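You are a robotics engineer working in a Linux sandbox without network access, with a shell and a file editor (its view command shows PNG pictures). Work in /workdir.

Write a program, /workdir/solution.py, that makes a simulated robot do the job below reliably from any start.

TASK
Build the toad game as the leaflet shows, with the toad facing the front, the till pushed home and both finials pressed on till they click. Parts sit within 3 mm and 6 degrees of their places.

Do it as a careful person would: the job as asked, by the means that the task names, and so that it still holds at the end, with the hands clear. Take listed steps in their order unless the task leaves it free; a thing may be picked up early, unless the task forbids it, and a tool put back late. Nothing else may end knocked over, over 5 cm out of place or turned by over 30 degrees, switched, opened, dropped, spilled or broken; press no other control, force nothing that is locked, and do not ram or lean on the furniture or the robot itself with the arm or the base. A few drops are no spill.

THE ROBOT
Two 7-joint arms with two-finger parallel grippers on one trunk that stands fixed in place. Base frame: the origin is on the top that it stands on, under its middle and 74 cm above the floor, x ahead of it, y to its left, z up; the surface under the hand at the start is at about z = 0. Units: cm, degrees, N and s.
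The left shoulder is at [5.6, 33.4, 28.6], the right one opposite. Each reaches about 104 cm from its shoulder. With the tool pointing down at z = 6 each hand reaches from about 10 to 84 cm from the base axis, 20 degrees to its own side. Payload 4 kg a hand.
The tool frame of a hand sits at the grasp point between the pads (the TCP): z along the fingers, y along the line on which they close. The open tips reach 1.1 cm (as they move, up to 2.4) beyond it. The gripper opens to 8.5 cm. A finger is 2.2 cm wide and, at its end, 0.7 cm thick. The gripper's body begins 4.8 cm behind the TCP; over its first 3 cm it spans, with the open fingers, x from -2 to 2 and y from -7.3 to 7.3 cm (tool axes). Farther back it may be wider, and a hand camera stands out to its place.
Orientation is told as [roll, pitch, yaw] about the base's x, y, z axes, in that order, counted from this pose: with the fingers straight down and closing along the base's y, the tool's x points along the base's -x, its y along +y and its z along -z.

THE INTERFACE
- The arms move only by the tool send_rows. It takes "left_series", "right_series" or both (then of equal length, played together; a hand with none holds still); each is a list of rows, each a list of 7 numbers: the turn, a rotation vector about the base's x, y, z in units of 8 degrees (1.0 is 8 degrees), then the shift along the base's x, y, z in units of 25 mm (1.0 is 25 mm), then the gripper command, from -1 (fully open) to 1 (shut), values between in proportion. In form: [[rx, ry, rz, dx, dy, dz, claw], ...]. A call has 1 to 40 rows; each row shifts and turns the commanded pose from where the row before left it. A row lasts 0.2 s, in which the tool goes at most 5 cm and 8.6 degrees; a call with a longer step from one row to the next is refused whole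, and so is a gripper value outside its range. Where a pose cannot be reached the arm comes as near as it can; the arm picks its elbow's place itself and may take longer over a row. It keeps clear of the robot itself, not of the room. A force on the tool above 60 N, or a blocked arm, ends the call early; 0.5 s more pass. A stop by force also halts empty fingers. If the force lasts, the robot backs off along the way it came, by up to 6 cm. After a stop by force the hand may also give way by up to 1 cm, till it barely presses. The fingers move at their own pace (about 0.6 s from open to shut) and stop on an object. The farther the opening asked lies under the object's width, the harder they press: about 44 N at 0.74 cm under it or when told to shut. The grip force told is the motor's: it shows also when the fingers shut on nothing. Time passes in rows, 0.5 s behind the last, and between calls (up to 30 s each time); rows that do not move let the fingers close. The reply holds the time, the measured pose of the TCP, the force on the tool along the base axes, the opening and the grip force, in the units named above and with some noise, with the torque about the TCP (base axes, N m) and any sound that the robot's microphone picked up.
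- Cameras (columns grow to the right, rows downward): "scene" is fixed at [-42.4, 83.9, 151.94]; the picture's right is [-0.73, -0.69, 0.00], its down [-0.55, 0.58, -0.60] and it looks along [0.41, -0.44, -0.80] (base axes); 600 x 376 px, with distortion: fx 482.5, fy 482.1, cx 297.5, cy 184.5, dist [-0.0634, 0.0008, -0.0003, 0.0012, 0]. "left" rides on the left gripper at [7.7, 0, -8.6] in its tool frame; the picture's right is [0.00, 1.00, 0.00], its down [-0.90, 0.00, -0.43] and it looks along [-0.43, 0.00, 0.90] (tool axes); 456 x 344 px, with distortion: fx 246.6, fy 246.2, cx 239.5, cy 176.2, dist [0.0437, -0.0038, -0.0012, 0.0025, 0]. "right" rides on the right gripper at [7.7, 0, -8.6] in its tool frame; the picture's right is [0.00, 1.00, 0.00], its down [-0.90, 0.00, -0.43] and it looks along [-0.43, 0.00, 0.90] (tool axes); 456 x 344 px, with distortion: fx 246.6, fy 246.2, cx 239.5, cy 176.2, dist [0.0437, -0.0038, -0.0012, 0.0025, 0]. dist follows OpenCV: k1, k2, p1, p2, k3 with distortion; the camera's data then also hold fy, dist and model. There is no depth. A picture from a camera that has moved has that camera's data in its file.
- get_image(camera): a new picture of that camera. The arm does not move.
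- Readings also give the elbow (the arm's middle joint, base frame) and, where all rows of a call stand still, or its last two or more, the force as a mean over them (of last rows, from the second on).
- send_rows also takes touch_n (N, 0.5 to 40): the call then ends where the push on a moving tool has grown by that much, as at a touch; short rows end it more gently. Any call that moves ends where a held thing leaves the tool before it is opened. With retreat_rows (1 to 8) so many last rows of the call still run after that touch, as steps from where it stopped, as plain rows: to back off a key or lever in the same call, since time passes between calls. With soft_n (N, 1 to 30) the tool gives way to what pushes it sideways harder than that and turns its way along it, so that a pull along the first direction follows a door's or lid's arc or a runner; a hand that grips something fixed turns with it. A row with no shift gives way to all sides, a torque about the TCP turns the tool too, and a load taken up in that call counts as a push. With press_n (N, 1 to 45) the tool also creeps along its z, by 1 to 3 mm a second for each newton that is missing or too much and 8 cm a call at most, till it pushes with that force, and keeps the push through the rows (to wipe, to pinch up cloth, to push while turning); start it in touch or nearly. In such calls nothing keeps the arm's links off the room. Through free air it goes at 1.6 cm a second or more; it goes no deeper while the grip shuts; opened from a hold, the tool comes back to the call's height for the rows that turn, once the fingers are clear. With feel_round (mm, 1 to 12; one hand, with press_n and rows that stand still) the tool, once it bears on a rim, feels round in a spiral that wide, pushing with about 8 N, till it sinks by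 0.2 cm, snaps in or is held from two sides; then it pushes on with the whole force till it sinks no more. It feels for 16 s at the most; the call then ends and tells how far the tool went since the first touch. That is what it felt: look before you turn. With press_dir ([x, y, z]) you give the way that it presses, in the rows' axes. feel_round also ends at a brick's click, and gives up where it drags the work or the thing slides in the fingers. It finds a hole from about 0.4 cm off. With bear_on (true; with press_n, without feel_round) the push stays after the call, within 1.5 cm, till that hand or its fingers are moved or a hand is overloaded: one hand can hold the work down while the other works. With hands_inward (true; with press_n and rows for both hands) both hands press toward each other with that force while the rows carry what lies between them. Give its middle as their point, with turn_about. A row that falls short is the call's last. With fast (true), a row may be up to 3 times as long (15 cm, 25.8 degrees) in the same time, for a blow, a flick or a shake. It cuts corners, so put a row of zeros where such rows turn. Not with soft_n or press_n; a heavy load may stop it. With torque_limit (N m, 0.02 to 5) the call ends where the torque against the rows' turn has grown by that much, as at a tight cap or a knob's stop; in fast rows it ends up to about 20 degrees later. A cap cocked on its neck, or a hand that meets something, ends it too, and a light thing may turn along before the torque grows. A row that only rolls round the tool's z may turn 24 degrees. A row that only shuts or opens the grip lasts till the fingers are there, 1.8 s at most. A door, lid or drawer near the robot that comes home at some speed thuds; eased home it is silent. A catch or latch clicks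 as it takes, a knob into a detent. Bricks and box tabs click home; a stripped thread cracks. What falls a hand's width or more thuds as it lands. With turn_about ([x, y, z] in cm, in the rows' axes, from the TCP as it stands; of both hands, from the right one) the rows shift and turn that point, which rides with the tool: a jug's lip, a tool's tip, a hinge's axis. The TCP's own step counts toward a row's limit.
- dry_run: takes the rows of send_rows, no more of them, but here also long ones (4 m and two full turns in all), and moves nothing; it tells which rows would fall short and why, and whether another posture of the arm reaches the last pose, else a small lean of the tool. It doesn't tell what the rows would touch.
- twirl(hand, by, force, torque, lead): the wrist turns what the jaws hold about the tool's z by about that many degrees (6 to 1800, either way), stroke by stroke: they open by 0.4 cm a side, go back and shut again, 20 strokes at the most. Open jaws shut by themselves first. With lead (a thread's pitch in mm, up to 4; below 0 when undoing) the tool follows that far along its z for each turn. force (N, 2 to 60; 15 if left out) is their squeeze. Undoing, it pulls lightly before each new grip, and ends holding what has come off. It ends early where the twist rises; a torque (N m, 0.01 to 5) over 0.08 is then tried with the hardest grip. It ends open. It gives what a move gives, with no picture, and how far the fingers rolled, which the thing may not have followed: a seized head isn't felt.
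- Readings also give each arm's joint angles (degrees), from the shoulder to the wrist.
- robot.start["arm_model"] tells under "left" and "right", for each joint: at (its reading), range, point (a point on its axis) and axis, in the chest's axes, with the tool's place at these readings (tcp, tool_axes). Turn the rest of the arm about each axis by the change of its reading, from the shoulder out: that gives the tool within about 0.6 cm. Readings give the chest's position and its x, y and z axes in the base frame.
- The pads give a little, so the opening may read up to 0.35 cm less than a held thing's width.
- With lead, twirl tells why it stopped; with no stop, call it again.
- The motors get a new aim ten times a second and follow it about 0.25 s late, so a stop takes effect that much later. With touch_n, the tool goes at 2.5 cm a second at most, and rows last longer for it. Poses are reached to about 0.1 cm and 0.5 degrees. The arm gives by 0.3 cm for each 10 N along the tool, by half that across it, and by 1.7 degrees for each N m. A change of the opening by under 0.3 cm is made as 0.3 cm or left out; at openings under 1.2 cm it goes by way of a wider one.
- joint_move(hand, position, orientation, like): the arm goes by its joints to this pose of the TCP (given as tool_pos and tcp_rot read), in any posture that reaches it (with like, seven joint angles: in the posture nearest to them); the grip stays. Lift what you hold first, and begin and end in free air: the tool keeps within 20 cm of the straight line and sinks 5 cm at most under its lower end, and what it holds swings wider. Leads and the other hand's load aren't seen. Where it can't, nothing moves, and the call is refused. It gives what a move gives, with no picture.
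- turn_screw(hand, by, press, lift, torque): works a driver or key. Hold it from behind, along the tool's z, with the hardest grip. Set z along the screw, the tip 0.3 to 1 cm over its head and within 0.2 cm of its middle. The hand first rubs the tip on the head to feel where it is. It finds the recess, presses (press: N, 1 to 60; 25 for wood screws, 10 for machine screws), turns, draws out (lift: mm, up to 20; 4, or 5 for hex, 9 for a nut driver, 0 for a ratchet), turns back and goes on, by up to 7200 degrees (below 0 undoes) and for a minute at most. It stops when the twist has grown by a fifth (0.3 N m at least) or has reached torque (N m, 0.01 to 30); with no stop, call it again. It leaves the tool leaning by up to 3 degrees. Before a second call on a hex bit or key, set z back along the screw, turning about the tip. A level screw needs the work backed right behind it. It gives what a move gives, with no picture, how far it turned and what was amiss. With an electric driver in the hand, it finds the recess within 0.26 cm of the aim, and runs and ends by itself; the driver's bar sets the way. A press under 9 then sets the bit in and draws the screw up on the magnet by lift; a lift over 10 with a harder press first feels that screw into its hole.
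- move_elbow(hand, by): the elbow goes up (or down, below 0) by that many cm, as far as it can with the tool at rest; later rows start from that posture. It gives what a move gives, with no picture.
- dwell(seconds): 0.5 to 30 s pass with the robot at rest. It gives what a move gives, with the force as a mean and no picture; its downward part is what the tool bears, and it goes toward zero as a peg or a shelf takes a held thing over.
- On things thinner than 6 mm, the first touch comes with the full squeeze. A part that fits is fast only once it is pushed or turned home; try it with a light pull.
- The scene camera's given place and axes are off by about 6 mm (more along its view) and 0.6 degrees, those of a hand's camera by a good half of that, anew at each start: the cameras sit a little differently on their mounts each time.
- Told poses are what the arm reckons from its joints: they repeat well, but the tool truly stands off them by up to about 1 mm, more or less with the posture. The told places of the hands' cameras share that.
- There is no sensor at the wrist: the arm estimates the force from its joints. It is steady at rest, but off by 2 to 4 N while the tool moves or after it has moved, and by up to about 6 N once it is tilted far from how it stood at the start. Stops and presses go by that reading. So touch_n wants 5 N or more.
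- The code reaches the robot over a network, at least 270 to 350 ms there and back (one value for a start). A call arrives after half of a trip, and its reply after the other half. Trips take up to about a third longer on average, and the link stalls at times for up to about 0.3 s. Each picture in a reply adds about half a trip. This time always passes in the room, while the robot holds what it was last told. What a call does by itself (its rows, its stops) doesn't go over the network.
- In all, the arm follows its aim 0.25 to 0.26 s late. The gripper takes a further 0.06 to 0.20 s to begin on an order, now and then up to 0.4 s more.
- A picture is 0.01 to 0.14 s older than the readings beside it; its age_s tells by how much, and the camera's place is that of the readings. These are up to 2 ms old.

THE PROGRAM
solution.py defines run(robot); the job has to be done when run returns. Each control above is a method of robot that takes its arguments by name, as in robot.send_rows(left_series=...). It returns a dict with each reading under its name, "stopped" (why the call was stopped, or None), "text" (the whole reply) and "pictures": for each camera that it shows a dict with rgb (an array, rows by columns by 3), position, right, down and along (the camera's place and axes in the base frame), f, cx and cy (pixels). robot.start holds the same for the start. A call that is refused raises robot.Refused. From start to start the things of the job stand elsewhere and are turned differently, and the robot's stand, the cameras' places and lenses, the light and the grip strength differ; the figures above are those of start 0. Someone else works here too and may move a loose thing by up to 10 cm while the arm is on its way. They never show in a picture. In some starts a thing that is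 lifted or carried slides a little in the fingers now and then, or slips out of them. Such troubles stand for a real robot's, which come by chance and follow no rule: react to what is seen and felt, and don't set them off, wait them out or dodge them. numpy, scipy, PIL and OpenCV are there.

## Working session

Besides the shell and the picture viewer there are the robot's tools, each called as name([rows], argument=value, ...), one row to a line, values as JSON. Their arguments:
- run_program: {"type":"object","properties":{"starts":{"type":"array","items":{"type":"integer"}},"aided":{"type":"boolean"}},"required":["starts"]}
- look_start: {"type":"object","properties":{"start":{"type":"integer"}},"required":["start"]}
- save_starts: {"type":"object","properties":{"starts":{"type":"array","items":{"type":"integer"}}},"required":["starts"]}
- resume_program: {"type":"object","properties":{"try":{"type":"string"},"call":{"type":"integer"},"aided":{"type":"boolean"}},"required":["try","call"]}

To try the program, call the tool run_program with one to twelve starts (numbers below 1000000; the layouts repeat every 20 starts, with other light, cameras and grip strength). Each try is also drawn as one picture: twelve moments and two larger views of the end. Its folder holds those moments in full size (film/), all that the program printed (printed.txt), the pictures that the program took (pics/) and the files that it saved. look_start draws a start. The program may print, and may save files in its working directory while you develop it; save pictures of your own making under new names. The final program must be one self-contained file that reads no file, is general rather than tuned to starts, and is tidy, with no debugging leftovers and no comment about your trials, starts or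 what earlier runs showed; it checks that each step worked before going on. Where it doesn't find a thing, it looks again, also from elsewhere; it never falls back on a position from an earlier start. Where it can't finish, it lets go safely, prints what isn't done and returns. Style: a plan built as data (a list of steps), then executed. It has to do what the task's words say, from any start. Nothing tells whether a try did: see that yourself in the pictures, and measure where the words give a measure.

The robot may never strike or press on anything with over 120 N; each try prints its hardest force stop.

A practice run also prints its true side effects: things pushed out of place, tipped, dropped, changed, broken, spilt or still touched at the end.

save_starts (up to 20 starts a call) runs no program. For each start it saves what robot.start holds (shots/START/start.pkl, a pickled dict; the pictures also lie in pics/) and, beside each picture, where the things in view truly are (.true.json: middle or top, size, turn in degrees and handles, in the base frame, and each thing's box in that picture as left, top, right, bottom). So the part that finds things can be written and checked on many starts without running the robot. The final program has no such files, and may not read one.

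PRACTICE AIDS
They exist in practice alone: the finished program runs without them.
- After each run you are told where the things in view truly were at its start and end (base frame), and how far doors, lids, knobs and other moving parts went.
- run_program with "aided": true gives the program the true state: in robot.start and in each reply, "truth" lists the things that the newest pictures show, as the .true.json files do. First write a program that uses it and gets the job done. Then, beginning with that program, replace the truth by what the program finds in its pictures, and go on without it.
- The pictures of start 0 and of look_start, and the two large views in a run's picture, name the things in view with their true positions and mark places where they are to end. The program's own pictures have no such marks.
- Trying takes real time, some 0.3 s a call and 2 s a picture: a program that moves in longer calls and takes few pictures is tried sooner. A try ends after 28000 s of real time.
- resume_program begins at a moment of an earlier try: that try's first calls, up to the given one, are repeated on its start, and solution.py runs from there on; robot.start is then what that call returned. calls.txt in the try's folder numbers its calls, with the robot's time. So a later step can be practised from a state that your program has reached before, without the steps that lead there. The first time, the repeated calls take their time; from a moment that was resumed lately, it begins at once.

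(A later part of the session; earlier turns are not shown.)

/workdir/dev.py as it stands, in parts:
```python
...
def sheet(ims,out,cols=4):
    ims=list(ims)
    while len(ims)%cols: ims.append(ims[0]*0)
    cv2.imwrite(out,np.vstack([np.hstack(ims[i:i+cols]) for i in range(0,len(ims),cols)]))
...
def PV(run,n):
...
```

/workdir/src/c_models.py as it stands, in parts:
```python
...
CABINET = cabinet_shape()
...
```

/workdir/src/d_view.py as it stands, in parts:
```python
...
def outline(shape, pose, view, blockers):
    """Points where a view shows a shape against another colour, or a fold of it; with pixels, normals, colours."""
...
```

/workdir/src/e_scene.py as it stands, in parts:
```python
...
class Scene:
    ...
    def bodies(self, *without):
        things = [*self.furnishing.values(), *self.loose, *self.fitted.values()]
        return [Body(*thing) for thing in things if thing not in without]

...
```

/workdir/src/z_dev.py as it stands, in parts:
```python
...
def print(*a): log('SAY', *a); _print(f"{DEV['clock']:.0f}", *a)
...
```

```bash
cd /workdir && cat src/d_view.py src/c_models.py
```

```text
# ---------------------------------------------------------------------------
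# Pictures
# ---------------------------------------------------------------------------

# Each material is a line of tones (log red/green, log blue/green), counted from
# the deck's cream, and the width of that line. Gloss draws a tone toward grey.
MATERIALS = {
    "cream": ([(-0.03, 0.08), (0.07, -0.12)], 0.06),
    "wood": ([(0.24, -0.12), (0.42, -0.5)], 0.06),
    "table": ([(0.3, 0.2), (0.68, -0.22), (0.87, -0.85)], 0.09),
    "brass": ([(0.25, -0.8), (0.5, -1.3), (0.9, -2.2), (0.9, -1.45), (1.4, -1.2)], 0.12),
    "green": ([(-0.6, 0.1), (-0.8, -0.35), (-1.5, -0.25)], 0.18),
    "red": ([(1.0, 0.4), (1.5, 0), (2.4, 0)], 0.15),
    "grey": ([(-0.1, 0.42), (-0.2, 0.55)], 0.1)}
LOOKS = {"tray": "wood", "paper": "grey", "pad": "grey", "red fold": "red", "wood fold": "wood", "rim": "cream"}
CREAM = np.array([0.2, -0.62])
TONE_STEP, TONE_LIMIT = 0.025, 2.5


def material_table():
    """For each tone, the chance of each material."""
    axis = np.arange(-TONE_LIMIT, TONE_LIMIT + TONE_STEP, TONE_STEP)
    tones = np.stack(np.meshgrid(axis, axis, indexing="ij"), -1)
    scores = []
    for line, width in MATERIALS.values():
        points = np.vstack([np.linspace(a, b, 12) for a, b in zip(line, line[1:])])
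        scores.append((1 + (length(tones[:, :, None] - points).min(2) / width) ** 2 / 6) ** -4)
    return np.float32(scores / np.sum(scores, 0))


MATERIAL_TABLE = material_table()


def small_motion(values):
    """A shift (three values) and a turn (three more) as one pose."""
    return shift(values[:3]) @ turn(values[3:6])


def sample(image, pixels):
    """The image's values at pixel places given as rows x columns x 2; zero outside."""
    return cv2.remap(image, pixels.astype(np.float32), None, cv2.INTER_LINEAR)


def fill(canvas, corners, value):
    outline = cv2.convexHull(np.int32(np.clip(corners, -4000, 4000) * 16))
    cv2.fillConvexPoly(canvas, outline, value, shift=4)


def camera_pose(picture):
    pose = shift(picture["position"])
    pose[:3, :3] = Rotation.from_matrix(np.array([picture["right"], picture["down"], picture["along"]]).T).as_matrix()
    return pose


class Camera:
    """What is known of a hand camera: its told mount, that mount's error and its colour cast."""

    def __init__(self, picture, tool):
        self.mount = inv(tool) @ camera_pose(picture)
        self.error, self.cream = np.eye(4), CREAM


class View:
    """One picture from a hand camera, with the hand as it then stood."""

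    def __init__(self, picture, camera, gap, reading):
        self.camera, self.told, self.gap, self.reading = camera, camera_pose(picture), gap, reading
        self.focal = np.array([picture["f"], picture.get("fy", picture["f"])])
        self.centre = np.array([picture["cx"], picture["cy"]])
        self.dist = np.array(picture.get("dist", np.zeros(5)), float)
        self.light = cv2.GaussianBlur(((picture["rgb"].astype(np.float32) + 0.5) / 256) ** 2.2, (0, 0), 0.6)
        logs = np.log(self.light + 0.002)
        self.tones = logs[..., [0, 2]] - logs[..., [1]]
        self.develop()

    def develop(self):
        """Applies the camera's calibration and sorts the pixels by material."""
        self.pose, self.tool = self.told @ self.camera.error, self.told @ inv(self.camera.mount)
        self.eye, self.hand = self.pose[:3, 3], [Body(shape, self.tool) for shape in gripper_shapes(round(self.gap, 1))]
        cells = np.rint((np.clip(self.tones - self.camera.cream, -TONE_LIMIT, TONE_LIMIT) + TONE_LIMIT) / TONE_STEP)
        chance = dict(zip(MATERIALS, MATERIAL_TABLE[:, cells[..., 0].astype(int), cells[..., 1].astype(int)]))
        brightness = self.light[..., 1]
        deck = np.average(brightness, weights=chance["cream"] * brightness + 1e-9)
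        chance["dark"] = 1 / (1 + (brightness / np.float32(0.25 * deck)) ** 4)
        chance["cream"] = chance["cream"] * (1 - chance["dark"])
        total = self.light.sum(2)
        chance["rim"] = 1 / (1 + (0.35 * cv2.dilate(cv2.blur(total, (3, 3)), np.ones((11, 11), np.uint8)) / total) ** 4)
        chance["red fold"], chance["wood fold"] = chance["red"], chance["wood"] + chance["table"] + chance["brass"]
        blank = chance["grey"] * np.clip(brightness / 0.1 - 1, 0, 1)
        chance["paper"] = cv2.morphologyEx(cv2.medianBlur(blank, 5), cv2.MORPH_CLOSE, np.ones((31, 31), np.uint8))
        darkest = cv2.erode(cv2.blur(brightness, (3, 3)), np.ones((25, 25), np.uint8))
        chance["pad"] = (0.3 + 0.7 * chance["grey"]) / (1 + (1.8 * darkest / brightness) ** 6)
        chance["tray"] = chance["wood"] + chance["brass"] + chance["red"]
        glaring = np.clip(10 * self.light[..., 0] - 7.5, 0, 1)
        murky = (1 - chance["green"]) / (1 + (brightness / 0.009) ** 4)
        chance["brass"] = np.maximum(chance["brass"], 0.45 * np.maximum(glaring, murky))    # these may be brass too
        self.chance = chance
        self.open = 1 - self.covered(patches(self.hand), 3)

    def project(self, points):
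        local = (points - self.eye) @ self.pose[:3, :3]
        x, y = np.clip(np.moveaxis(local[..., :2] / np.maximum(local[..., 2:], 1e-3), -1, 0), -3, 3)
        k1, k2, p1, p2, k3 = self.dist
        r = np.minimum(x * x + y * y, 2)
        gain = 1 + r * (k1 + r * (k2 + r * k3))
        return np.stack([x * gain + 2 * p1 * x * y + p2 * (r + 2 * x * x),
                         y * gain + 2 * p2 * x * y + p1 * (r + 2 * y * y)], -1) * self.focal + self.centre

    def covered(self, solids, margin):
        """One where these solids, grown by some pixels, show in the picture, else zero."""
        canvas = np.zeros(self.light.shape[:2], np.float32)
        for solid in solids:
            if np.min((solid.points - self.eye) @ self.pose[:3, 2]) > 1:
                fill(canvas, self.project(solid.points), 1.0)
        return cv2.dilate(canvas, np.ones((2 * margin + 1,) * 2, np.uint8))


# ---------------------------------------------------------------------------
# Finding things by their coloured silhouettes
# ---------------------------------------------------------------------------

Match = namedtuple("Match", "score share seen pose")


class Evidence:
    """What some views show round a place, laid out on a level grid through it.

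    Pixels that the hand or the given solids cover count neither for nor against anything.
    """

    def __init__(self, views, solids, middle, half, cell):
        self.middle, self.cell = np.array(middle, float), cell
        self.half = np.ceil(np.broadcast_to(half, 2) / cell).astype(int)
        xs, ys = (np.arange(-n, n + 1) * cell for n in self.half)
        self.grid = np.stack(np.meshgrid(xs, ys, 0.0), -1)[:, :, 0] + middle
        self.layers = []
        for view in views:
            pixels = view.project(self.grid)
            known = sample(view.open * (1 - view.covered(solids, 1)), pixels)
            if known.any():
                self.layers.append((view, pixels, known, {}))

    @staticmethod
    def votes(layer, colour):
        view, pixels, known, cache = layer
        if colour not in cache:
            cache[colour] = known * (1.75 * sample(view.chance[colour], pixels) - 0.75)
        return cache[colour]

    def agreed(self, colour):
        """Where the views agree on this colour."""
        votes = sum(self.votes(layer, colour) for layer in self.layers)
        seen = sum(layer[2] for layer in self.layers)
        return np.uint8(votes > np.maximum(0.4 * seen, 0.4) * np.ones(self.grid.shape[:2]))

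    def blobs(self, colour, area):
        """Middles of the patches of this colour, the largest first."""
        _, _, stats, middles = cv2.connectedComponentsWithStats(self.agreed(colour))
        areas = stats[:, cv2.CC_STAT_AREA] * self.cell ** 2
        return [self.middle + np.r_[(middles[label] - self.half) * self.cell, 0]
                for label in 1 + np.argsort(-areas[1:]) if areas[label] > area]

    def match(self, group, pose, colours, span):
        """Slides a group of bodies from a pose by up to span; gives the best fit of their colours."""
        drawing = patches(Body(shape, pose @ place) for shape, place in group)
        corners = np.vstack([patch.points for patch in drawing])
        ends = np.cumsum([len(patch.points) for patch in drawing])[:-1]
        steps = np.ceil(np.broadcast_to(span, 2) / self.cell).astype(int)
        total, stencils = np.zeros(2 * steps[::-1] + 1, np.float32), []
        for layer in self.layers:
            eye = layer[0].eye
            cast = eye + (corners - eye) * (eye[2] - self.middle[2]) / np.maximum(eye[2] - corners[:, 2:], 1)
            cells = (cast - self.middle)[:, :2] / self.cell + self.half
            low = np.maximum(np.floor(cells.min(0)), steps).astype(int)
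            high = np.minimum(np.ceil(cells.max(0)) + 1, 2 * self.half + 1 - steps).astype(int)
            if np.any(high <= low):
                continue
            canvas = np.zeros(3 * (high - low)[::-1], np.uint8)
            for patch, corners_here in zip(drawing, np.split(3 * (cells - low) + 1, ends)):
                if patch.normal is None or patch.normal @ (eye - patch.points[0]) > 0:
                    fill(canvas, corners_here, colours.index(patch.colour) + 1 if patch.colour in colours else 0)
            canvas = canvas[1::3, 1::3]
            window = np.s_[low[1] - steps[1]:high[1] + steps[1], low[0] - steps[0]:high[0] + steps[0]]
            for number, colour in enumerate(colours, 1):
                stencil = np.float32(canvas == number)
                if stencil.any():
                    total += cv2.matchTemplate(self.votes(layer, colour)[window], stencil, cv2.TM_CCORR)
            stencils.append((layer[2][window], canvas > 0))
        row, column = np.unravel_index(total.argmax(), total.shape)
        seen = sum(known[row:, column:][:len(used), :len(used.T)][used].sum() for known, used in stencils)
        whole = max((used.sum() for _, used in stencils), default=0)
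        slid = shift(*(np.array([column, row]) - steps) * self.cell, 0) @ pose
        return Match(total.max() * self.cell ** 2, total.max() / (seen + 1), seen / (whole + 1), slid)


# ---------------------------------------------------------------------------
# Measuring things by their edges
# ---------------------------------------------------------------------------

# A shape in a view. Its pose is placing(values), for the values that are to be measured.
Sighting = namedtuple("Sighting", "shape view placing blockers")
Outline = namedtuple("Outline", "points pixels normals weights")
Measure = namedtuple("Measure", "values doubts support")


def outline(shape, pose, view, blockers):
    """Points where a view shows a shape against another colour, or a fold of it; with pixels, normals, colours."""
    edges, eye = shape.edges, apply(inv(pose), view.eye)
    rays = eye - edges.points
    facing = np.sort([(unit(rays) * normals).sum(1) for normals in (edges.first, edges.second)], axis=0)
    sharp = (edges.first * edges.second).sum(1) < 0.5
    folds = sharp & (facing[0] > 0.12) & np.isin(edges.colours, ("red", "wood"))
    edges = edges._replace(colours=np.char.add(edges.colours, np.where(folds, " fold", "")))
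    chosen = np.flatnonzero(folds | (facing[0] * facing[1] < 0))
    pixels = view.project(apply(pose, edges.points[chosen]))
    chosen = chosen[np.all((pixels > 5) & (pixels < np.array(view.light.shape[1::-1]) - 6), axis=1)]
    points, tangents, first, second, colours = (column[chosen] for column in edges)
    across = np.cross(rays[chosen], tangents)
    beside = points + 0.006 * across * np.sign((across * (first + second)).sum(1, keepdims=True))
    if shape is CABINET:    # beside a face that is seen edge on, the deck shows instead
        share, within_edge = shape.entry(eye, 2 * points - beside)
        colours = np.where((colours == "green") & np.isfinite(share), within_edge, colours)
    hits = [other.entry(apply(inv(place), view.eye), apply(inv(place) @ pose, np.vstack([points, beside])))
            for other, place in [Body(shape, pose), *blockers]]
    shares, met = (np.array(column) for column in zip(*hits))
    backdrop = np.where(np.isfinite(shares.min(0)), met[shares.argmin(0), np.arange(2 * len(points))], "")
    ranges = length(rays[chosen])
    clear = (shares.min(0)[:len(points)] > 1 - 0.06 / ranges) & (backdrop[len(points):] != colours)
    clear &= length(across) > 0.2 * ranges
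    pixels, ahead, outside = (view.project(apply(pose, places[clear])) for places in (
        points, points + 0.01 * tangents, beside))
    normals = unit((ahead - pixels)[:, ::-1] * (1, -1))
    normals *= np.sign(((outside - pixels) * normals).sum(1, keepdims=True))
    return points[clear], pixels, normals, colours[clear]


def trace(shape, pose, view, blockers, reach):
    """Looks across the expected outline, so many pixels each way, for the edge of the thing's colour."""
    points, pixels, normals, colours = outline(shape, pose, view, blockers)
    offsets, weights = np.zeros(len(points)), np.zeros(len(points))
    steps = np.arange(-reach - 2.5, reach + 2.6, 0.5)
    for colour in set(colours):
        own = colours == colour
        places = pixels[own, None] + steps[:, None] * normals[own, None]
        light, chance = sample(view.light, places), sample(view.chance[colour], places)
        tone = np.exp(np.insert(MATERIALS[LOOKS.get(colour, colour)][0][1] + view.camera.cream, 1, 0))
        rise = light[:, 2:] - light[:, :-2]
        fold = colour.endswith("fold")
        shading = 0.6 if fold else 0.75
        rise = length(rise - shading * (rise @ unit(tone))[..., None] * unit(tone))[:, 3:-3]
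        before, peak, after = rise[:, :-2], rise[:, 1:-1], rise[:, 2:]
        fitting = (0.05 + chance[:, :-10]) * (chance[:, 10:] if fold else 1.1 - chance[:, 10:])
        merit = (peak >= before) * (peak > after) * peak * fitting * (1 - 0.4 * (steps[5:-5] / reach) ** 2)
        best = np.arange(len(merit)), merit.argmax(1)
        bend = np.minimum(before[best] - 2 * peak[best] + after[best], -1e-9)
        offsets[own] = steps[5:-5][best[1]] + np.clip(0.25 * (before[best] - after[best]) / bend, -0.25, 0.25)
        grain = 0.0015 + 0.01 * light.mean((1, 2))
        weights[own] = (merit[best] > 0) * fitting[best] / (1 + (grain / (peak[best] + 1e-9)) ** 2)
    return Outline(points, pixels + offsets[:, None] * normals, normals, weights)


def measure(sightings, spreads, reaches=(5, 2.5, 1.5)):
    """The values at which the shapes' outlines lie on the pictures' edges.

    The spreads tell how far each value is expected to lie from zero.
    """
    spreads = np.array(spreads, float)
    free = np.flatnonzero(spreads)
    values = np.zeros(len(spreads))
    for reach in reaches:
        traces = [trace(shape, placing(values), view, blockers, reach) for shape, view, placing, blockers in sightings]

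        def misses(trial):
            return np.concatenate([((s.view.project(apply(s.placing(trial), t.points)) - t.pixels) * t.normals).sum(1)
                                   for s, t in zip(sightings, traces)])

        miss = misses(values)
        slopes = np.array([misses(values + 0.01 * step) - miss for step in np.diag(spreads)[free]]).T / 0.01
        trust = np.concatenate([t.weights * 300 / (20 + t.weights.sum()) for t in traces])
        change = np.zeros(len(free))
        for width in np.geomspace(reach, 0.25 * reach, 6):
            closeness = 1 / (1 + ((miss + slopes @ change) / width) ** 2) ** 2
            weighted = slopes.T * trust * closeness
            normal = weighted @ slopes + np.eye(len(free))
            change = np.linalg.solve(normal, -weighted @ miss - values[free] / spreads[free])
        values[free] += change * spreads[free]
    doubts = np.zeros(len(spreads))
    doubts[free] = np.sqrt(np.diag(inv(normal))) * spreads[free]
    near = np.abs(miss + slopes @ change) < 1
    return Measure(values, doubts, np.concatenate([t.weights for t in traces])[near].sum() / (len(miss) + 5))


def nudged(body, values):
    """A body's pose after a small motion about its middle, along the base's axes."""
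    return about(apply(body.pose, body.shape.middle), small_motion(values)) @ body.pose


def shown(view, error):
    """How things seem to move if a view's camera is off by a small motion."""
    return view.pose @ inv(view.pose @ small_motion(error))


def settle(body, views, spreads, blockers=(), reaches=(5, 2.5, 1.5)):
    """A body's pose as its edges in the views give it, and how well they support it.

    Several views also tell what is left of the error in the camera's bearing.
    """
    def placing(view, values):
        return shown(view, np.r_[0, 0, 0, values[6:], 0]) @ nudged(body, values)

    sightings = [Sighting(body.shape, view, partial(placing, view), [*view.hand, *blockers]) for view in views]
    bearing = 0.2 if len(views) > 1 else 0
    found = measure(sightings, [*spreads, bearing, bearing], reaches)
    return nudged(body, found.values), found


def follow_wall(shape, view, held, pads, blockers):
    """A wall's pose in the tool frame, in which it may have slid or pivoted; and how well the view supports it.

    The hand sees it edge on, with glare along it: the edges across it fix the pose, those along it only check it.
    """
    points, _, normals, _ = outline(shape, view.tool @ held, view, blockers)
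    if len(points) < 8:
        return held, 0
    logs, across = np.log(view.light + 0.05), np.abs(normals[:, 1]) > 0.7
    rises = [length(cv2.Sobel(logs, -1, *order)) for order in ((0, 1), (1, 0))]
    rows, columns = (rise / (rise + 1.2) for rise in rises)
    columns = cv2.dilate(columns, np.ones((1, 3), np.uint8))
    weights = np.where(across, 0.25, 3 / max(1, np.sum(~across)))
    best = np.zeros(3)
    for spans in (np.s_[-0.2:0.21:0.1, -0.4:2.6:0.1, -12:12.1:0.5],
                  np.s_[-0.12:0.13:0.03, -0.15:0.16:0.025, -0.75:0.8:0.125]):
        trials = best + np.mgrid[spans].reshape(3, -1).T
        pivots = Rotation.from_rotvec(trials[:, 2:] * Y, degrees=True).as_matrix()
        moved = (apply(held, points) - pads) @ pivots.transpose(0, 2, 1) + pads + (trials[:, :2] @ [X, Z])[:, None]
        pixels = view.project(apply(view.tool, moved))
        support = np.where(across, sample(rows, pixels), sample(columns, pixels)) @ weights
        doubt = 0.12 * np.log1p(np.sum((trials * (10, 10, 1)) ** 2, axis=1)) + 7 * trials[:, 0] ** 2
        best = trials[np.argmax(support - doubt)]
    return about(pads, shift(best[0], 0, best[1]) @ turn(Y, best[2])) @ held, support.max() / weights.sum()


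def follow_till(shape, view, held, pads, blockers):
    """The same for the till, whose edges show well enough to be traced from a number of guesses."""
    def fit(start, reaches):
        def moved(values):
            return about(pads, small_motion(values)) @ start

        sighting = Sighting(shape, view, lambda values: view.tool @ moved(values), blockers)
        found = measure([sighting], (0.15, 0.03, 0.15, 0.1, 1.5, 0.1), reaches)
        return moved(found.values), found.support

    def merit(found):
        pose, support = found
        return support - 0.1 * length(apply(pose @ inv(held), pads) - pads) - 0.01 * apart(pose, held)[1]

    starts = [about(pads, shift(-slide * view.tool[2, :3]) @ turn(Y, pivot)) @ held
              for slide in (0, 0.4, 0.8, 1.4) for pivot in (0, -4, 4, -9, 9, -15, 15)]
    return fit(max((fit(start, (5, 2.5)) for start in starts), key=merit)[0], (2.5, 1.5))


def calibrate(camera, views, cabinet):
    """Finds a camera's mount error and colour cast, and the cabinet's pose. False if the views disagree.

    The cabinet fixes the camera's bearing from afar, the hand's own pads from close by.
    """
    def cabinet_pose(number, values):
        arm_error = np.r_[values[12:15], 0, 0, 0] + values[15 + 6 * number:][:6]
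        return shown(views[number], values[6:12] + arm_error) @ nudged(cabinet, values)

    def pads_pose(view, values):
        return shown(view, values[6:12]) @ view.tool

    far = [Sighting(CABINET, view, partial(cabinet_pose, number), view.hand) for number, view in enumerate(views)]
    near = [Sighting(PADS, view, partial(pads_pose, view), ()) for view in views]
    spreads = [1, 1, 0, 0, 0, 3] + [0.4] * 6 + [0.12] * 3 + [0.04] * 6 * len(views)
    for sightings, reaches in (far, (9, 6, 3)), (far + near, (7, 5, 3, 2, 1.5)):
        found = measure(sightings, spreads, reaches)
        if found.support < 0.4:
            return False
        cabinet.pose, camera.error = nudged(cabinet, found.values), camera.error @ small_motion(found.values[6:12])
        for view in views:
            view.develop()
    deck = apply(cabinet.pose, [[(x, y, DECK) for x in np.linspace(-4, 4, 9) for y in (-8, -2, -1, 0, 6, 7, 8)]])
    tones = np.vstack([sample(view.tones, view.project(deck))[sample(view.open, view.project(deck)) > 0.99]
                       for view in views])
    camera.cream = np.median(tones, axis=0)
    for view in views:
        view.develop()
    return True


# ---------------------------------------------------------------------------
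# The kit. Each thing's x runs to the right and its y to the back of the game.
# ---------------------------------------------------------------------------

DECK, POST_TOP = 7.0, 15.0
HOLES = [(x, y) for x in (-6, 6) for y in (4.6, 0.2, -4.2)] + [(0, -4.6)]
HOLE_RADIUS = 1.1
RECESSES = [(0, 2.6, 1.88, 1.88)] + [(x, -4.2, 0.38, 0.78) for x in (-7.8, -4.2, 4.2, 7.8)]


def cabinet_shape():
    circle = lathe([(HOLE_RADIUS, DECK)], 20)
    square = np.array([(-1, -1, 0), (1, -1, 0), (1, 1, 0), (-1, 1, 0)])
    holes = ([mark("dark", circle + (x, y, 0)) for x, y in HOLES]
             + [mark("dark", square * (w, d, 0) + (x, y, DECK)) for x, y, w, d in RECESSES])
    low, tall = (DECK, 10.0), (DECK, POST_TOP)
    posts = both_sides(
        box((8.8, 11), (-9, -7.48), low), box((8.8, 9.42), (-7.48, -6.8), low),
        box((10.38, 11), (-7.48, -6.8), low), box((9.48, 11), (7.48, 9), tall),
        box((8.8, 9.48), (8.38, 9), tall), box((8.8, 9.42), (6.8, 7.42), tall),
        box((10.38, 11), (6.8, 7.48), tall))
    fittings = both_sides(box((1.8, 2.2), (-5.4, -3.8), (DECK, 8.6)), box((1.8, 2.2), (-5.4, -4.95), (8.6, 9.6)),
                          box((1.8, 2.2), (-4.25, -3.8), (8.6, 9.6)), rod((9.9, 7.9, POST_TOP), (9.9, 7.9, 15.8), 0.3))
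    return Shape(0.4, holes, cream=[box((-11, 11), (-9, 9), (6.2, DECK))], brass=fittings,
                 green=posts + [box((-11, 11), (-9, 9), (0, 6.2))])


CABINET = cabinet_shape()


def fingertip(gap):
    """How far the fingertips reach beyond the grasp point at this opening."""
    return np.sqrt(5.75 ** 2 - (gap / 2 - 0.57) ** 2) - 3.3


@lru_cache(None)
def gripper_shapes(gap):
    """The fingers and the rest of the hand, in the tool frame."""
    inner, tip = gap / 2, fingertip(gap)

    def link(start, end, width):
        ring = lathe([(0.65, 0)], 8)[:, :2]
        return apply(turn(Z, 90), slab(np.vstack([ring + start, ring + end]), width))

    knuckle, heel = (inner + 0.75, tip - 4.4), (inner + 2.35, tip - 4.9)
    crank = (np.interp(gap, (0, 2.5, 8.5), (5.3, 5.75, 6.25)), np.interp(gap, (0, 2.5, 8.5), (-6.0, -6.7, -8.4)))
    finger = [box((-1.1, 1.1), (inner, inner + 0.7), (tip - 3.75, tip)),
              box((-0.8, 0.8), (inner + 0.6, inner + 1.3), (tip - 4.4, tip - 0.7))]
    links = [link(knuckle, (1.32, -7.6), 1.95), link(knuckle, heel, 1.4), link(heel, crank, 1.4),
             link(crank, (3.1, -8.3), 1.0)]
    rest = [apply(turn(Z, 90), slab([(-2, -4.7), (2, -4.7), (4.1, -8), (-4.1, -8), (3.7, -10), (-3.7, -10)], 1.6)),
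            lathe([(3.8, -9.8), (3.8, -22)], 12), lathe([(4.7, -22), (4.7, -35)], 12),
            box((-5.6, -3.3), (-1.8, 1.8), (-11.7, -8.1)), box((3.5, 8.1), (-4.8, 4.8), (-16.5, -13.6)),
            slab([(6.4, -9.0), (8.8, -8.0), (9.8, -10.3), (7.4, -11.3), (3.5, -12.3), (3.5, -11.3)], 1.8)]

    def pair(solids):
        return [solid * (1, side, 1) for solid in solids for side in (-1, 1)]

    return Shape(0.35, black=pair(finger)), Shape(0.9, black=pair(links) + rest)


# The light flanks of the open fingers' pads, which face the hand's camera.
PADS = Shape(0.2, pad=[box((1.099, 1.1), (4.468 * side, 4.962 * side), (-2.575, 0.84)) for side in (-1, 1)])
```

```bash
cd /workdir && cat lg.sh dev.py | head -80; awk -F'[# ]' '$2>=655 && $2<=700' runs/028_start199/log.txt | cut -c1-200 | head -120
```

```text
#!/bin/bash
# lg.sh run from to
awk -F'#' -v a=$2 -v b=$3 '$1>=a && $1<=b' /workdir/runs/$1/log.txt | sed 's/ q \[[^]]*\]//' | cut -c1-${4:-170}
import os,pickle,glob,json,sys,time
def load(*mods):
    for m in mods: exec(compile(open(f'/workdir/{os.environ.get("SRC","src")}/{m}.py').read(),m,'exec'),globals())
load('a_base','b_shape','c_models','c2_parts','d_view','e_scene','k_kin','l_arm','m_plan')
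def pose_of(d,side):
    T=shift(d[side+'_tool_pos']); T[:3,:3]=Rotation.from_euler('xyz',d[side+'_tcp_rot'],degrees=True).as_matrix(); return T@DOWN
CAMS={}
def VW(run,n,cal=None):
    d=pickle.load(open(f'{run}/{n}.pkl','rb')); side,p=list(d['pictures'].items())[0]
    st=int(run.split('start')[-1])
    if (st,side) not in CAMS:
        f=f'{run}/start.pkl' if os.path.exists(f'{run}/start.pkl') else f'/workdir/shots/{st}/start.pkl'
        s0=pickle.load(open(f,'rb')); CAMS[st,side]=Camera(s0['pictures'][side],pose_of(s0,side))
    if cal is not None: CAMS[st,side].error=cal
    v=View(p,CAMS[st,side],d['last'][side+'_finger_gap'] if 'last' in d else 8.5)
    v.rgb=p['rgb']; v.name=n; v.side=side; return v
def contour(shape,pose,v,outer=False):
    e=shape.edges; eye=apply(inv(pose),v.pose[:3,3]); r=unit(eye-e.points)
    a=(r*e.first).sum(1); b=(r*e.second).sum(1); k=np.flatnonzero(a*b<0)
    k=k[shape.entry(eye,e.points[k])[0]>1-.05/length(eye-e.points[k])]
    return k
def crop(v,bodies,centre,half,size=400,gain=.8):
    uv=v.project(np.array(centre,float)); h=half*246/apply(inv(v.pose),centre)[2]
    z=size/2/h; M=np.array([[z,0,size/2-z*uv[0]],[0,z,size/2-z*uv[1]]])
    im=cv2.warpAffine(v.rgb,M,(size,size),flags=cv2.INTER_CUBIC)[...,::-1]
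    im=np.ascontiguousarray((255*np.clip(im/max(1,np.percentile(im,99.8)),0,1)**gain).astype(np.uint8))
    for sh,T in bodies:
        for p in v.project(apply(T,sh.edges.points[contour(sh,T,v)]))@M[:,:2].T+M[:,2]:
            cv2.circle(im,tuple(np.int32(p*8)),9,(255,40,0),-1,cv2.LINE_AA,3)
    cv2.putText(im,getattr(v,'name',''),(3,12),0,.45,(0,255,255),1); return im
def sheet(ims,out,cols=4):
    ims=list(ims)
    while len(ims)%cols: ims.append(ims[0]*0)
    cv2.imwrite(out,np.vstack([np.hstack(ims[i:i+cols]) for i in range(0,len(ims),cols)]))
SH={'toad game cabinet':CABINET,'back wall':BACK_WALL,'side wall':SIDE_WALL,'brass toad':TOAD,'brass mill':MILL,'brass bridge':BRIDGE,'score till':TILL,'brass finial':FINIAL,'toad game leaflet':LEAFLET,'brass parts board':BOARD}
def truth_bodies(things):
    out=[]
    for t in things:
        n=t['name']; sh=SH.get(n,RACK); R=turn(Z,t['yaw']+(90 if 'rack' in n else 0))
        if 'finial' in n and t['tilt']>30: R=None
        if R is None: out.append((n,None,shift(t['centre']))); continue
        out.append((n,sh,shift(t['centre'])@R@shift(-sh.middle)))
    return out
def layout(s):
    th=[]
    for f in sorted(glob.glob(f'/workdir/shots/{s%20}/pics/*.true.json')):
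        for t in json.load(open(f))['things']:
            if not any(u['name']==t['name'] and u['centre']==t['centre'] for u in th): th.append(t)
    return th
COL=dict(table=(40,60,110),wood=(120,170,220),brass=(0,255,255),cream=(220,255,220),green=(0,170,0),red=(60,0,255),paper=(255,200,200))
def classes(v):
    return np.uint8(np.clip(sum(v.chance[c][...,None]*np.array(k) for c,k in COL.items())*(.5+.5*v.open[...,None]),0,255))
class Fake:
    def __init__(s,st): s.start=pickle.load(open(f'/workdir/shots/{st}/start.pkl','rb'))
def true_scene(s):
    sc=Scene()
    for t in layout(s):
        n=t['name']; R=turn(Z,t['yaw']+(90 if 'rack' in n else 0))
        k=[k for k in [*FURNISHING.values(),*KINDS.values()] if k.name in n.replace('toad game','').replace('wall board','')][0]
        if 'finial' in n and t['tilt']>30: R=turn(Z,t['yaw']+90)@turn(X,t['tilt'])
        T=shift(t['centre'])@R@shift(-k.shape.middle)
        if 'finial' in n and t['tilt']>30: T=shift(0,0,(0.8 if t['centre'][2]>1.6 else 0)-lowest(k.shape,T))@T
        if k.name in FURNISHING: sc.furnishing[k.name]=Thing(k,T)
        else: sc.loose.append(Thing(k,T))
    return sc

ALLK={**FURNISHING,**KINDS}
def PV(run,n):
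    d=pickle.load(open(f'/workdir/runs/{run}/v{n:03d}.pkl','rb'))
    c=Camera.__new__(Camera); c.mount,c.error,c.cream=d['mount'],d['error'],d['cream']
    v=View(d['picture'],c,d['gap'],d.get('reading')); v.rgb=d['picture']['rgb']; v.name=str(n); v.d=d
    sc=Scene()
    for k,T in d['things']:
        if k in FURNISHING: sc.furnishing[k]=Thing(ALLK[k],T)
        else: sc.loose.append(Thing(ALLK[k],T))
    sc.fitted={(f[0] if len(f)>2 else i):Fitted(ALLK[f[-2]],f[-1],sc.furnishing['cabinet']) for i,f in enumerate(d['fitted'])}
    v.scene=sc; return v
1566#655 LOOK 117 r pick_up<dev_pick 
1566#655    measure till refine<confirm [0.07 0.03 0.00 0.00 0.00 0.16 0.00 0.00] sup 0.83
1568#656 r set_fingers<pick_up 1 [36.28 -18.79 13.26] e [-0.04 0.03 0.01] 0.3 F [-1 0 2] g 3.25 
1569#657 r close_in<pick_up 5 [36.28 -18.72 6.05] e [0.01 0.02 0.04] 0.2 F [-1 0 2] g 3.25 
1572#658 r feel<pick_up 6 [36.33 -18.70 3.26] e [-0.04 0.00 0.02] 0.2 F [-0 0 2] g 3.2 
1573#659 r set_fingers<pick_up 1 [36.31 -18.72 3.24] e [-0.00 0.02 0.03] 0.2 F [-1 0 2] g 1.6 
1575#660 r pick_up<dev_pick 4 [36.22 -18.74 5.81] e [0.09 0.03 -0.06] 0.2 F [-2 0 0] g 1.6 
1577#661 r pick_up<dev_pick 4 [36.26 -18.74 10.71] e [0.00 0.02 0.07] 0.2 F [0 -0 0] g 1.6 
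1577#662 LOOK 118 r deliver<advance true-est [0.05 -0.09 -0.04] tilt 0/0.1 yaw -45.0/-45.3
1577#662    held till moved [0.09 0.00 0.07] [-0.0 0.0 -0.1] sup 0.74 true-est [0.03 -0.06 -0.14] tilt 0/0.2 yaw -45.0/-45.3
1583#663 r transit<dev_transit 15 [9.81 2.06 21.87] e [0.06 0.04 0.13] 0.2 F [-0 0 2] g 1.6 q [72 11 -5 113 -9 55 -99] 
1584#664 r transit<dev_transit 1 [9.90 2.13 18.98] e [-0.03 -0.03 0.04] 0.3 F [-1 -2 2] g 1.6 q [72 14 -6 115 -9 49 -98] 
1584#665 LOOK 119 r sight<slide_in true-est [-0.17 0.01 -0.13] tilt 0/0.2 yaw -116.0/-116.1
1584#665    measure cabinet track_cabinet<sight [0.00 0.00 0.00 0.00 0.00 0.00 0.00 0.00] sup 0.00
1584#665 SAY till: the cabinet isn't where it was
1590#666 r transit<dev_transit 19 [33.00 -50.15 36.04] e [-0.00 0.15 -0.04] 0.4 F [-0 -0 0] g 1.6 q [46 -3 77 97 3 83 -14] 
1590#667 try JM right [33 -50 36]
1595#667 JOINT_MOVE right [33 -50 36] [-60 2 -29 95 1 83 -14]
1596#668 r transit<dev_transit 1 [32.98 -49.97 35.97] e [0.02 -0.03 0.03] 0.4 F [-1 -1 1] g 1.6 q [37 -2 69 98 2 83 -14] 
1600#669 l transit<dev_transit 14 [25.59 -5.87 37.87] e [-0.06 0.21 0.13] 0.7 F [-2 0 -1] g 8.53 q [31 25 -53 72 19 93 -170] 
1600#670 LOOK 120 l view<find_cabinet 
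1604#671 l transit<dev_transit 13 [25.63 -5.47 38.08] e [-0.10 -0.19 -0.08] 0.4 F [-2 -1 0] g 8.53 q [22 33 -77 72 32 98 -91] 
1604#672 LOOK 121 l view<find_cabinet 
1604#672    find_furnishing cabinet [25.6 -5.3 7.9] 
1604#672    measure cabinet refine<find_cabinet [-0.16 -0.07 0.00 0.00 0.00 -0.09 -0.18 -0.03] sup 0.64
1604#673 LOOK 122 r deliver<advance true-est [-0.12 -0.07 -0.00] tilt 8/7.9 yaw -135.0/-135.2
1604#673    held till moved [0.00 0.01 0.01] [0.0 0.1 -0.1] sup 0.77 true-est [-0.06 -0.15 -0.06] tilt 8/7.6 yaw -135.0/-135.2
1611#674 l transit<dev_transit 14 [33.14 50.05 35.97] e [-0.14 -0.05 0.03] 0.5 F [-2 -0 2] g 8.53 q [-89 43 -113 94 40 103 -21] 
1611#675 try JM right [10 2 34]
1617#675 JOINT_MOVE right [10 2 34] [49 6 -31 95 -5 77 -105]
1620#676 r transit<dev_transit 4 [9.74 2.34 22.15] e [-0.04 -0.06 -0.15] 0.2 F [-2 -0 1] g 1.6 q [52 13 -30 111 -1 55 -107] 
1621#677 r transit<dev_transit 1 [9.67 2.31 19.05] e [0.03 -0.03 -0.02] 0.2 F [-1 2 1] g 1.6 q [53 16 -30 114 1 49 -108] 
1621#678 LOOK 123 r sight<slide_in true-est [-0.15 -0.04 -0.05] tilt 0/0.2 yaw -116.0/-116.0
1621#678    measure cabinet track_cabinet<sight [0.00 0.00 0.00 0.00 0.00 0.00 0.00 0.00] sup 0.00
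1621#678 SAY till: the cabinet isn't where it was
1626#679 r transit<dev_transit 20 [33.09 -50.20 36.03] e [-0.09 0.20 -0.03] 0.2 F [-1 -1 2] g 1.6 q [4 0 36 97 0 83 -12] 
1630#680 l transit<dev_transit 14 [25.35 -5.24 37.96] e [0.04 -0.18 0.04] 0.4 F [-2 0 1] g 8.53 q [-91 -20 -136 74 -13 92 -138] 
1630#681 try JM left [25 -5 38]
1630#682 try JM left [30 2 38]
1638#682 JOINT_MOVE left [30 2 38] [29 12 -30 81 6 88 -148]
1640#683 l unwind<transit 3 [25.42 -5.41 37.93] e [-0.03 -0.01 0.07] 0.4 F [-2 0 -0] g 8.53 q [42 19 -32 73 10 91 -162] 
1641#684 l transit<dev_transit 1 [25.41 -5.42 37.92] e [-0.02 -0.00 0.08] 0.3 F [-2 1 0] g 8.53 q [42 19 -32 73 10 91 -162] 
1641#685 LOOK 124 l view<find_cabinet 
1645#686 l transit<dev_transit 13 [25.43 -5.41 37.97] e [-0.04 -0.01 0.03] 0.5 F [-3 0 2] g 8.53 q [32 23 -50 73 18 92 -79] 
1645#687 LOOK 125 l view<find_cabinet 
1645#687    find_furnishing cabinet [25.6 -5.3 7.9] 
1645#687    measure cabinet refine<find_cabinet [-0.20 -0.06 0.00 0.00 0.00 -0.12 -0.19 -0.07] sup 0.66
1645#688 LOOK 126 r deliver<advance true-est [-0.23 -0.15 -0.03] tilt 8/8.3 yaw -135.0/-134.8
1645#688    held till moved [0.00 0.01 -0.00] [0.0 -0.0 -0.0] sup 0.68 true-est [-0.08 -0.10 -0.04] tilt 8/8.3 yaw -135.0/-134.8
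1651#689 l transit<dev_transit 14 [32.97 49.94 36.00] e [0.03 0.06 0.00] 0.4 F [-3 -0 -1] g 8.53 q [-27 0 5 96 0 83 32] 
1657#690 r transit<dev_transit 18 [9.77 2.26 22.02] e [-0.11 0.06 -0.02] 0.5 F [-1 -0 0] g 1.6 q [50 14 -33 111 0 55 -108] 
1658#691 r transit<dev_transit 1 [9.68 2.21 19.04] e [-0.02 0.11 -0.01] 0.4 F [-1 -1 2] g 1.6 q [51 17 -33 114 2 49 -109] 
1658#692 LOOK 127 r sight<slide_in true-est [-0.07 -0.08 -0.07] tilt 0/0.3 yaw -116.0/-115.8
1658#692    measure cabinet track_cabinet<sight [0.00 0.00 0.00 0.00 0.00 0.00 0.00 0.00] sup 0.00
1658#692 SAY till: the cabinet isn't where it was
1663#693 r transit<dev_transit 20 [33.11 -50.10 35.95] e [-0.11 0.10 0.05] 0.2 F [-2 0 0] g 1.6 q [3 0 36 97 0 83 -12] 
1668#694 l transit<dev_transit 14 [25.28 -5.38 38.04] e [0.06 -0.03 -0.04] 0.2 F [-1 0 0] g 8.53 q [-75 -35 -94 72 -36 102 -118] 
1668#695 LOOK 128 l view<find_cabinet 
1673#696 l transit<dev_transit 13 [25.26 -5.46 37.95] e [0.08 0.05 0.05] 0.2 F [1 -1 -0] g 8.53 q [-81 -25 -116 73 -22 95 -40] 
1673#697 LOOK 129 l view<find_cabinet 
1673#697    find_furnishing cabinet [25.6 -5.3 7.9] 
1673#697    measure cabinet refine<find_cabinet [-0.17 -0.09 0.00 0.00 0.00 -0.03 -0.18 -0.03] sup 0.65
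1673#698 LOOK 130 r deliver<advance true-est [-0.24 -0.16 -0.11] tilt 8/8.3 yaw -135.0/-134.8
1673#698    held till moved [0.00 -0.00 0.01] [0.0 0.1 0.0] sup 0.66 true-est [-0.06 -0.09 -0.13] tilt 8/8.3 yaw -135.0/-134.8
1680#699 l transit<dev_transit 14 [33.00 49.96 36.07] e [-0.00 0.04 -0.07] 0.2 F [-1 -1 0] g 8.53 q [-90 43 -114 94 40 103 -21] 
1684#700 r transit<dev_transit 18 [9.66 2.49 21.98] e [0.03 -0.23 0.02] 0.4 F [-2 -0 1] g 1.6 q [50 14 -34 111 0 55 -108] 
```

```bash
cd /workdir && sed -n 80,200p dev.py; cat > t104.py <<'E'
from dev import *
ims=[]
for n in (119,123,127):
    v=PV('028_start199',n); sc=v.scene; cab=sc.furnishing['cabinet']
    pts,pix,nm,col=outline(CABINET,cab.pose,v,[*v.hand,*sc.bodies(cab)])
    print(n,len(pts),set(col))
    im=np.ascontiguousarray(v.rgb[...,::-1]); im=cv2.resize(im,None,fx=1.3,fy=1.3)
    for p in pix: cv2.circle(im,tuple(np.int32(p*1.3)),1,(255,0,0),-1)
    ims.append(im)
sheet(ims,'tmp/a.png',3)
E
OMP_NUM_THREADS=1 python t104.py; grep -n "LOOK.*slide_in\|track_cabinet<sight" runs/028_start199/log.txt | tail -24 | cut -c1-150
```

```text
    im=np.ascontiguousarray((255*np.clip(im/max(1,np.percentile(im,99.8)),0,1)**gain).astype(np.uint8))
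    for sh,T in (v.scene.bodies() if bodies is None else bodies):
        P=apply(T,sh.edges.points[contour(sh,T,v)]); P=P[(P-v.eye)@v.pose[:3,2]>1]
        for p in (v.project(P)+.5)*z-.5:
            cv2.circle(im,tuple(np.int32(p*8)),9,(255,40,0),-1,cv2.LINE_AA,3)
    cv2.putText(im,v.name,(3,14),0,.55,(0,255,255),1); return im
119 0 set()
123 0 set()
127 0 set()
450:676#311    measure cabinet track_cabinet<sight [0.05 0.01 0.00 0.00 0.00 0.05 0.00 0.00] sup 0.66
585:916#414    measure cabinet track_cabinet<sight [0.01 -0.02 0.00 0.00 0.00 -0.03 0.00 0.00] sup 0.52
592:922#419    measure cabinet track_cabinet<sight [-0.04 0.01 0.00 0.00 0.00 -0.01 0.00 0.00] sup 0.49
870:1480#609    measure cabinet track_cabinet<sight [0.00 0.00 0.00 0.00 0.00 -0.09 0.00 0.00] sup 0.90
877:1486#614    measure cabinet track_cabinet<sight [-0.00 0.02 0.00 0.00 0.00 -0.04 0.00 0.00] sup 0.87
942:1584#665 LOOK 119 r sight<slide_in true-est [-0.17 0.01 -0.13] tilt 0/0.2 yaw -116.0/-116.1
943:1584#665    measure cabinet track_cabinet<sight [0.00 0.00 0.00 0.00 0.00 0.00 0.00 0.00] sup 0.00
962:1621#678 LOOK 123 r sight<slide_in true-est [-0.15 -0.04 -0.05] tilt 0/0.2 yaw -116.0/-116.0
963:1621#678    measure cabinet track_cabinet<sight [0.00 0.00 0.00 0.00 0.00 0.00 0.00 0.00] sup 0.00
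982:1658#692 LOOK 127 r sight<slide_in true-est [-0.07 -0.08 -0.07] tilt 0/0.3 yaw -116.0/-115.8
983:1658#692    measure cabinet track_cabinet<sight [0.00 0.00 0.00 0.00 0.00 0.00 0.00 0.00] sup 0.00
997:1686#702 LOOK 131 r sight<slide_in true-est [-0.10 -0.06 -0.09] tilt 0/0.3 yaw -116.0/-115.7
998:1686#702    measure cabinet track_cabinet<sight [0.00 0.00 0.00 0.00 0.00 0.00 0.00 0.00] sup 0.00
1017:1724#716 LOOK 135 r sight<slide_in true-est [-0.12 -0.06 -0.04] tilt 0/0.1 yaw -116.0/-116.0
1018:1724#716    measure cabinet track_cabinet<sight [0.00 0.00 0.00 0.00 0.00 0.00 0.00 0.00] sup 0.00
1032:1753#726 LOOK 139 r sight<slide_in true-est [-0.11 -0.07 -0.13] tilt 0/0.0 yaw -116.0/-116.2
1033:1753#726    measure cabinet track_cabinet<sight [0.00 0.00 0.00 0.00 0.00 0.00 0.00 0.00] sup 0.00
1052:1790#740 LOOK 143 r sight<slide_in true-est [-0.10 -0.05 -0.08] tilt 0/0.2 yaw -116.0/-116.1
1053:1790#740    measure cabinet track_cabinet<sight [0.00 0.00 0.00 0.00 0.00 0.00 0.00 0.00] sup 0.00
1096:1874#772 LOOK 151 l sight<slide_in true-est [0.19 0.10 -0.14] tilt 1/0.2 yaw -116.0/-115.9
1097:1874#772    measure cabinet track_cabinet<sight [0.18 0.01 0.00 0.00 0.00 0.08 0.00 0.00] sup 0.77
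1100:1877#774 LOOK 152 l slide_in<deliver true-est [0.05 -0.05 -0.06] tilt 1/0.2 yaw -116.0/-116.0
1108:1887#780    measure cabinet track_cabinet<sight [-0.03 0.01 0.00 0.00 0.00 -0.17 0.00 0.00] sup 0.87
1112:1891#782 LOOK 154 l slide_in<deliver true-est [0.06 0.14 -0.06] tilt 3/0.1 yaw -116.0/-116.0
```

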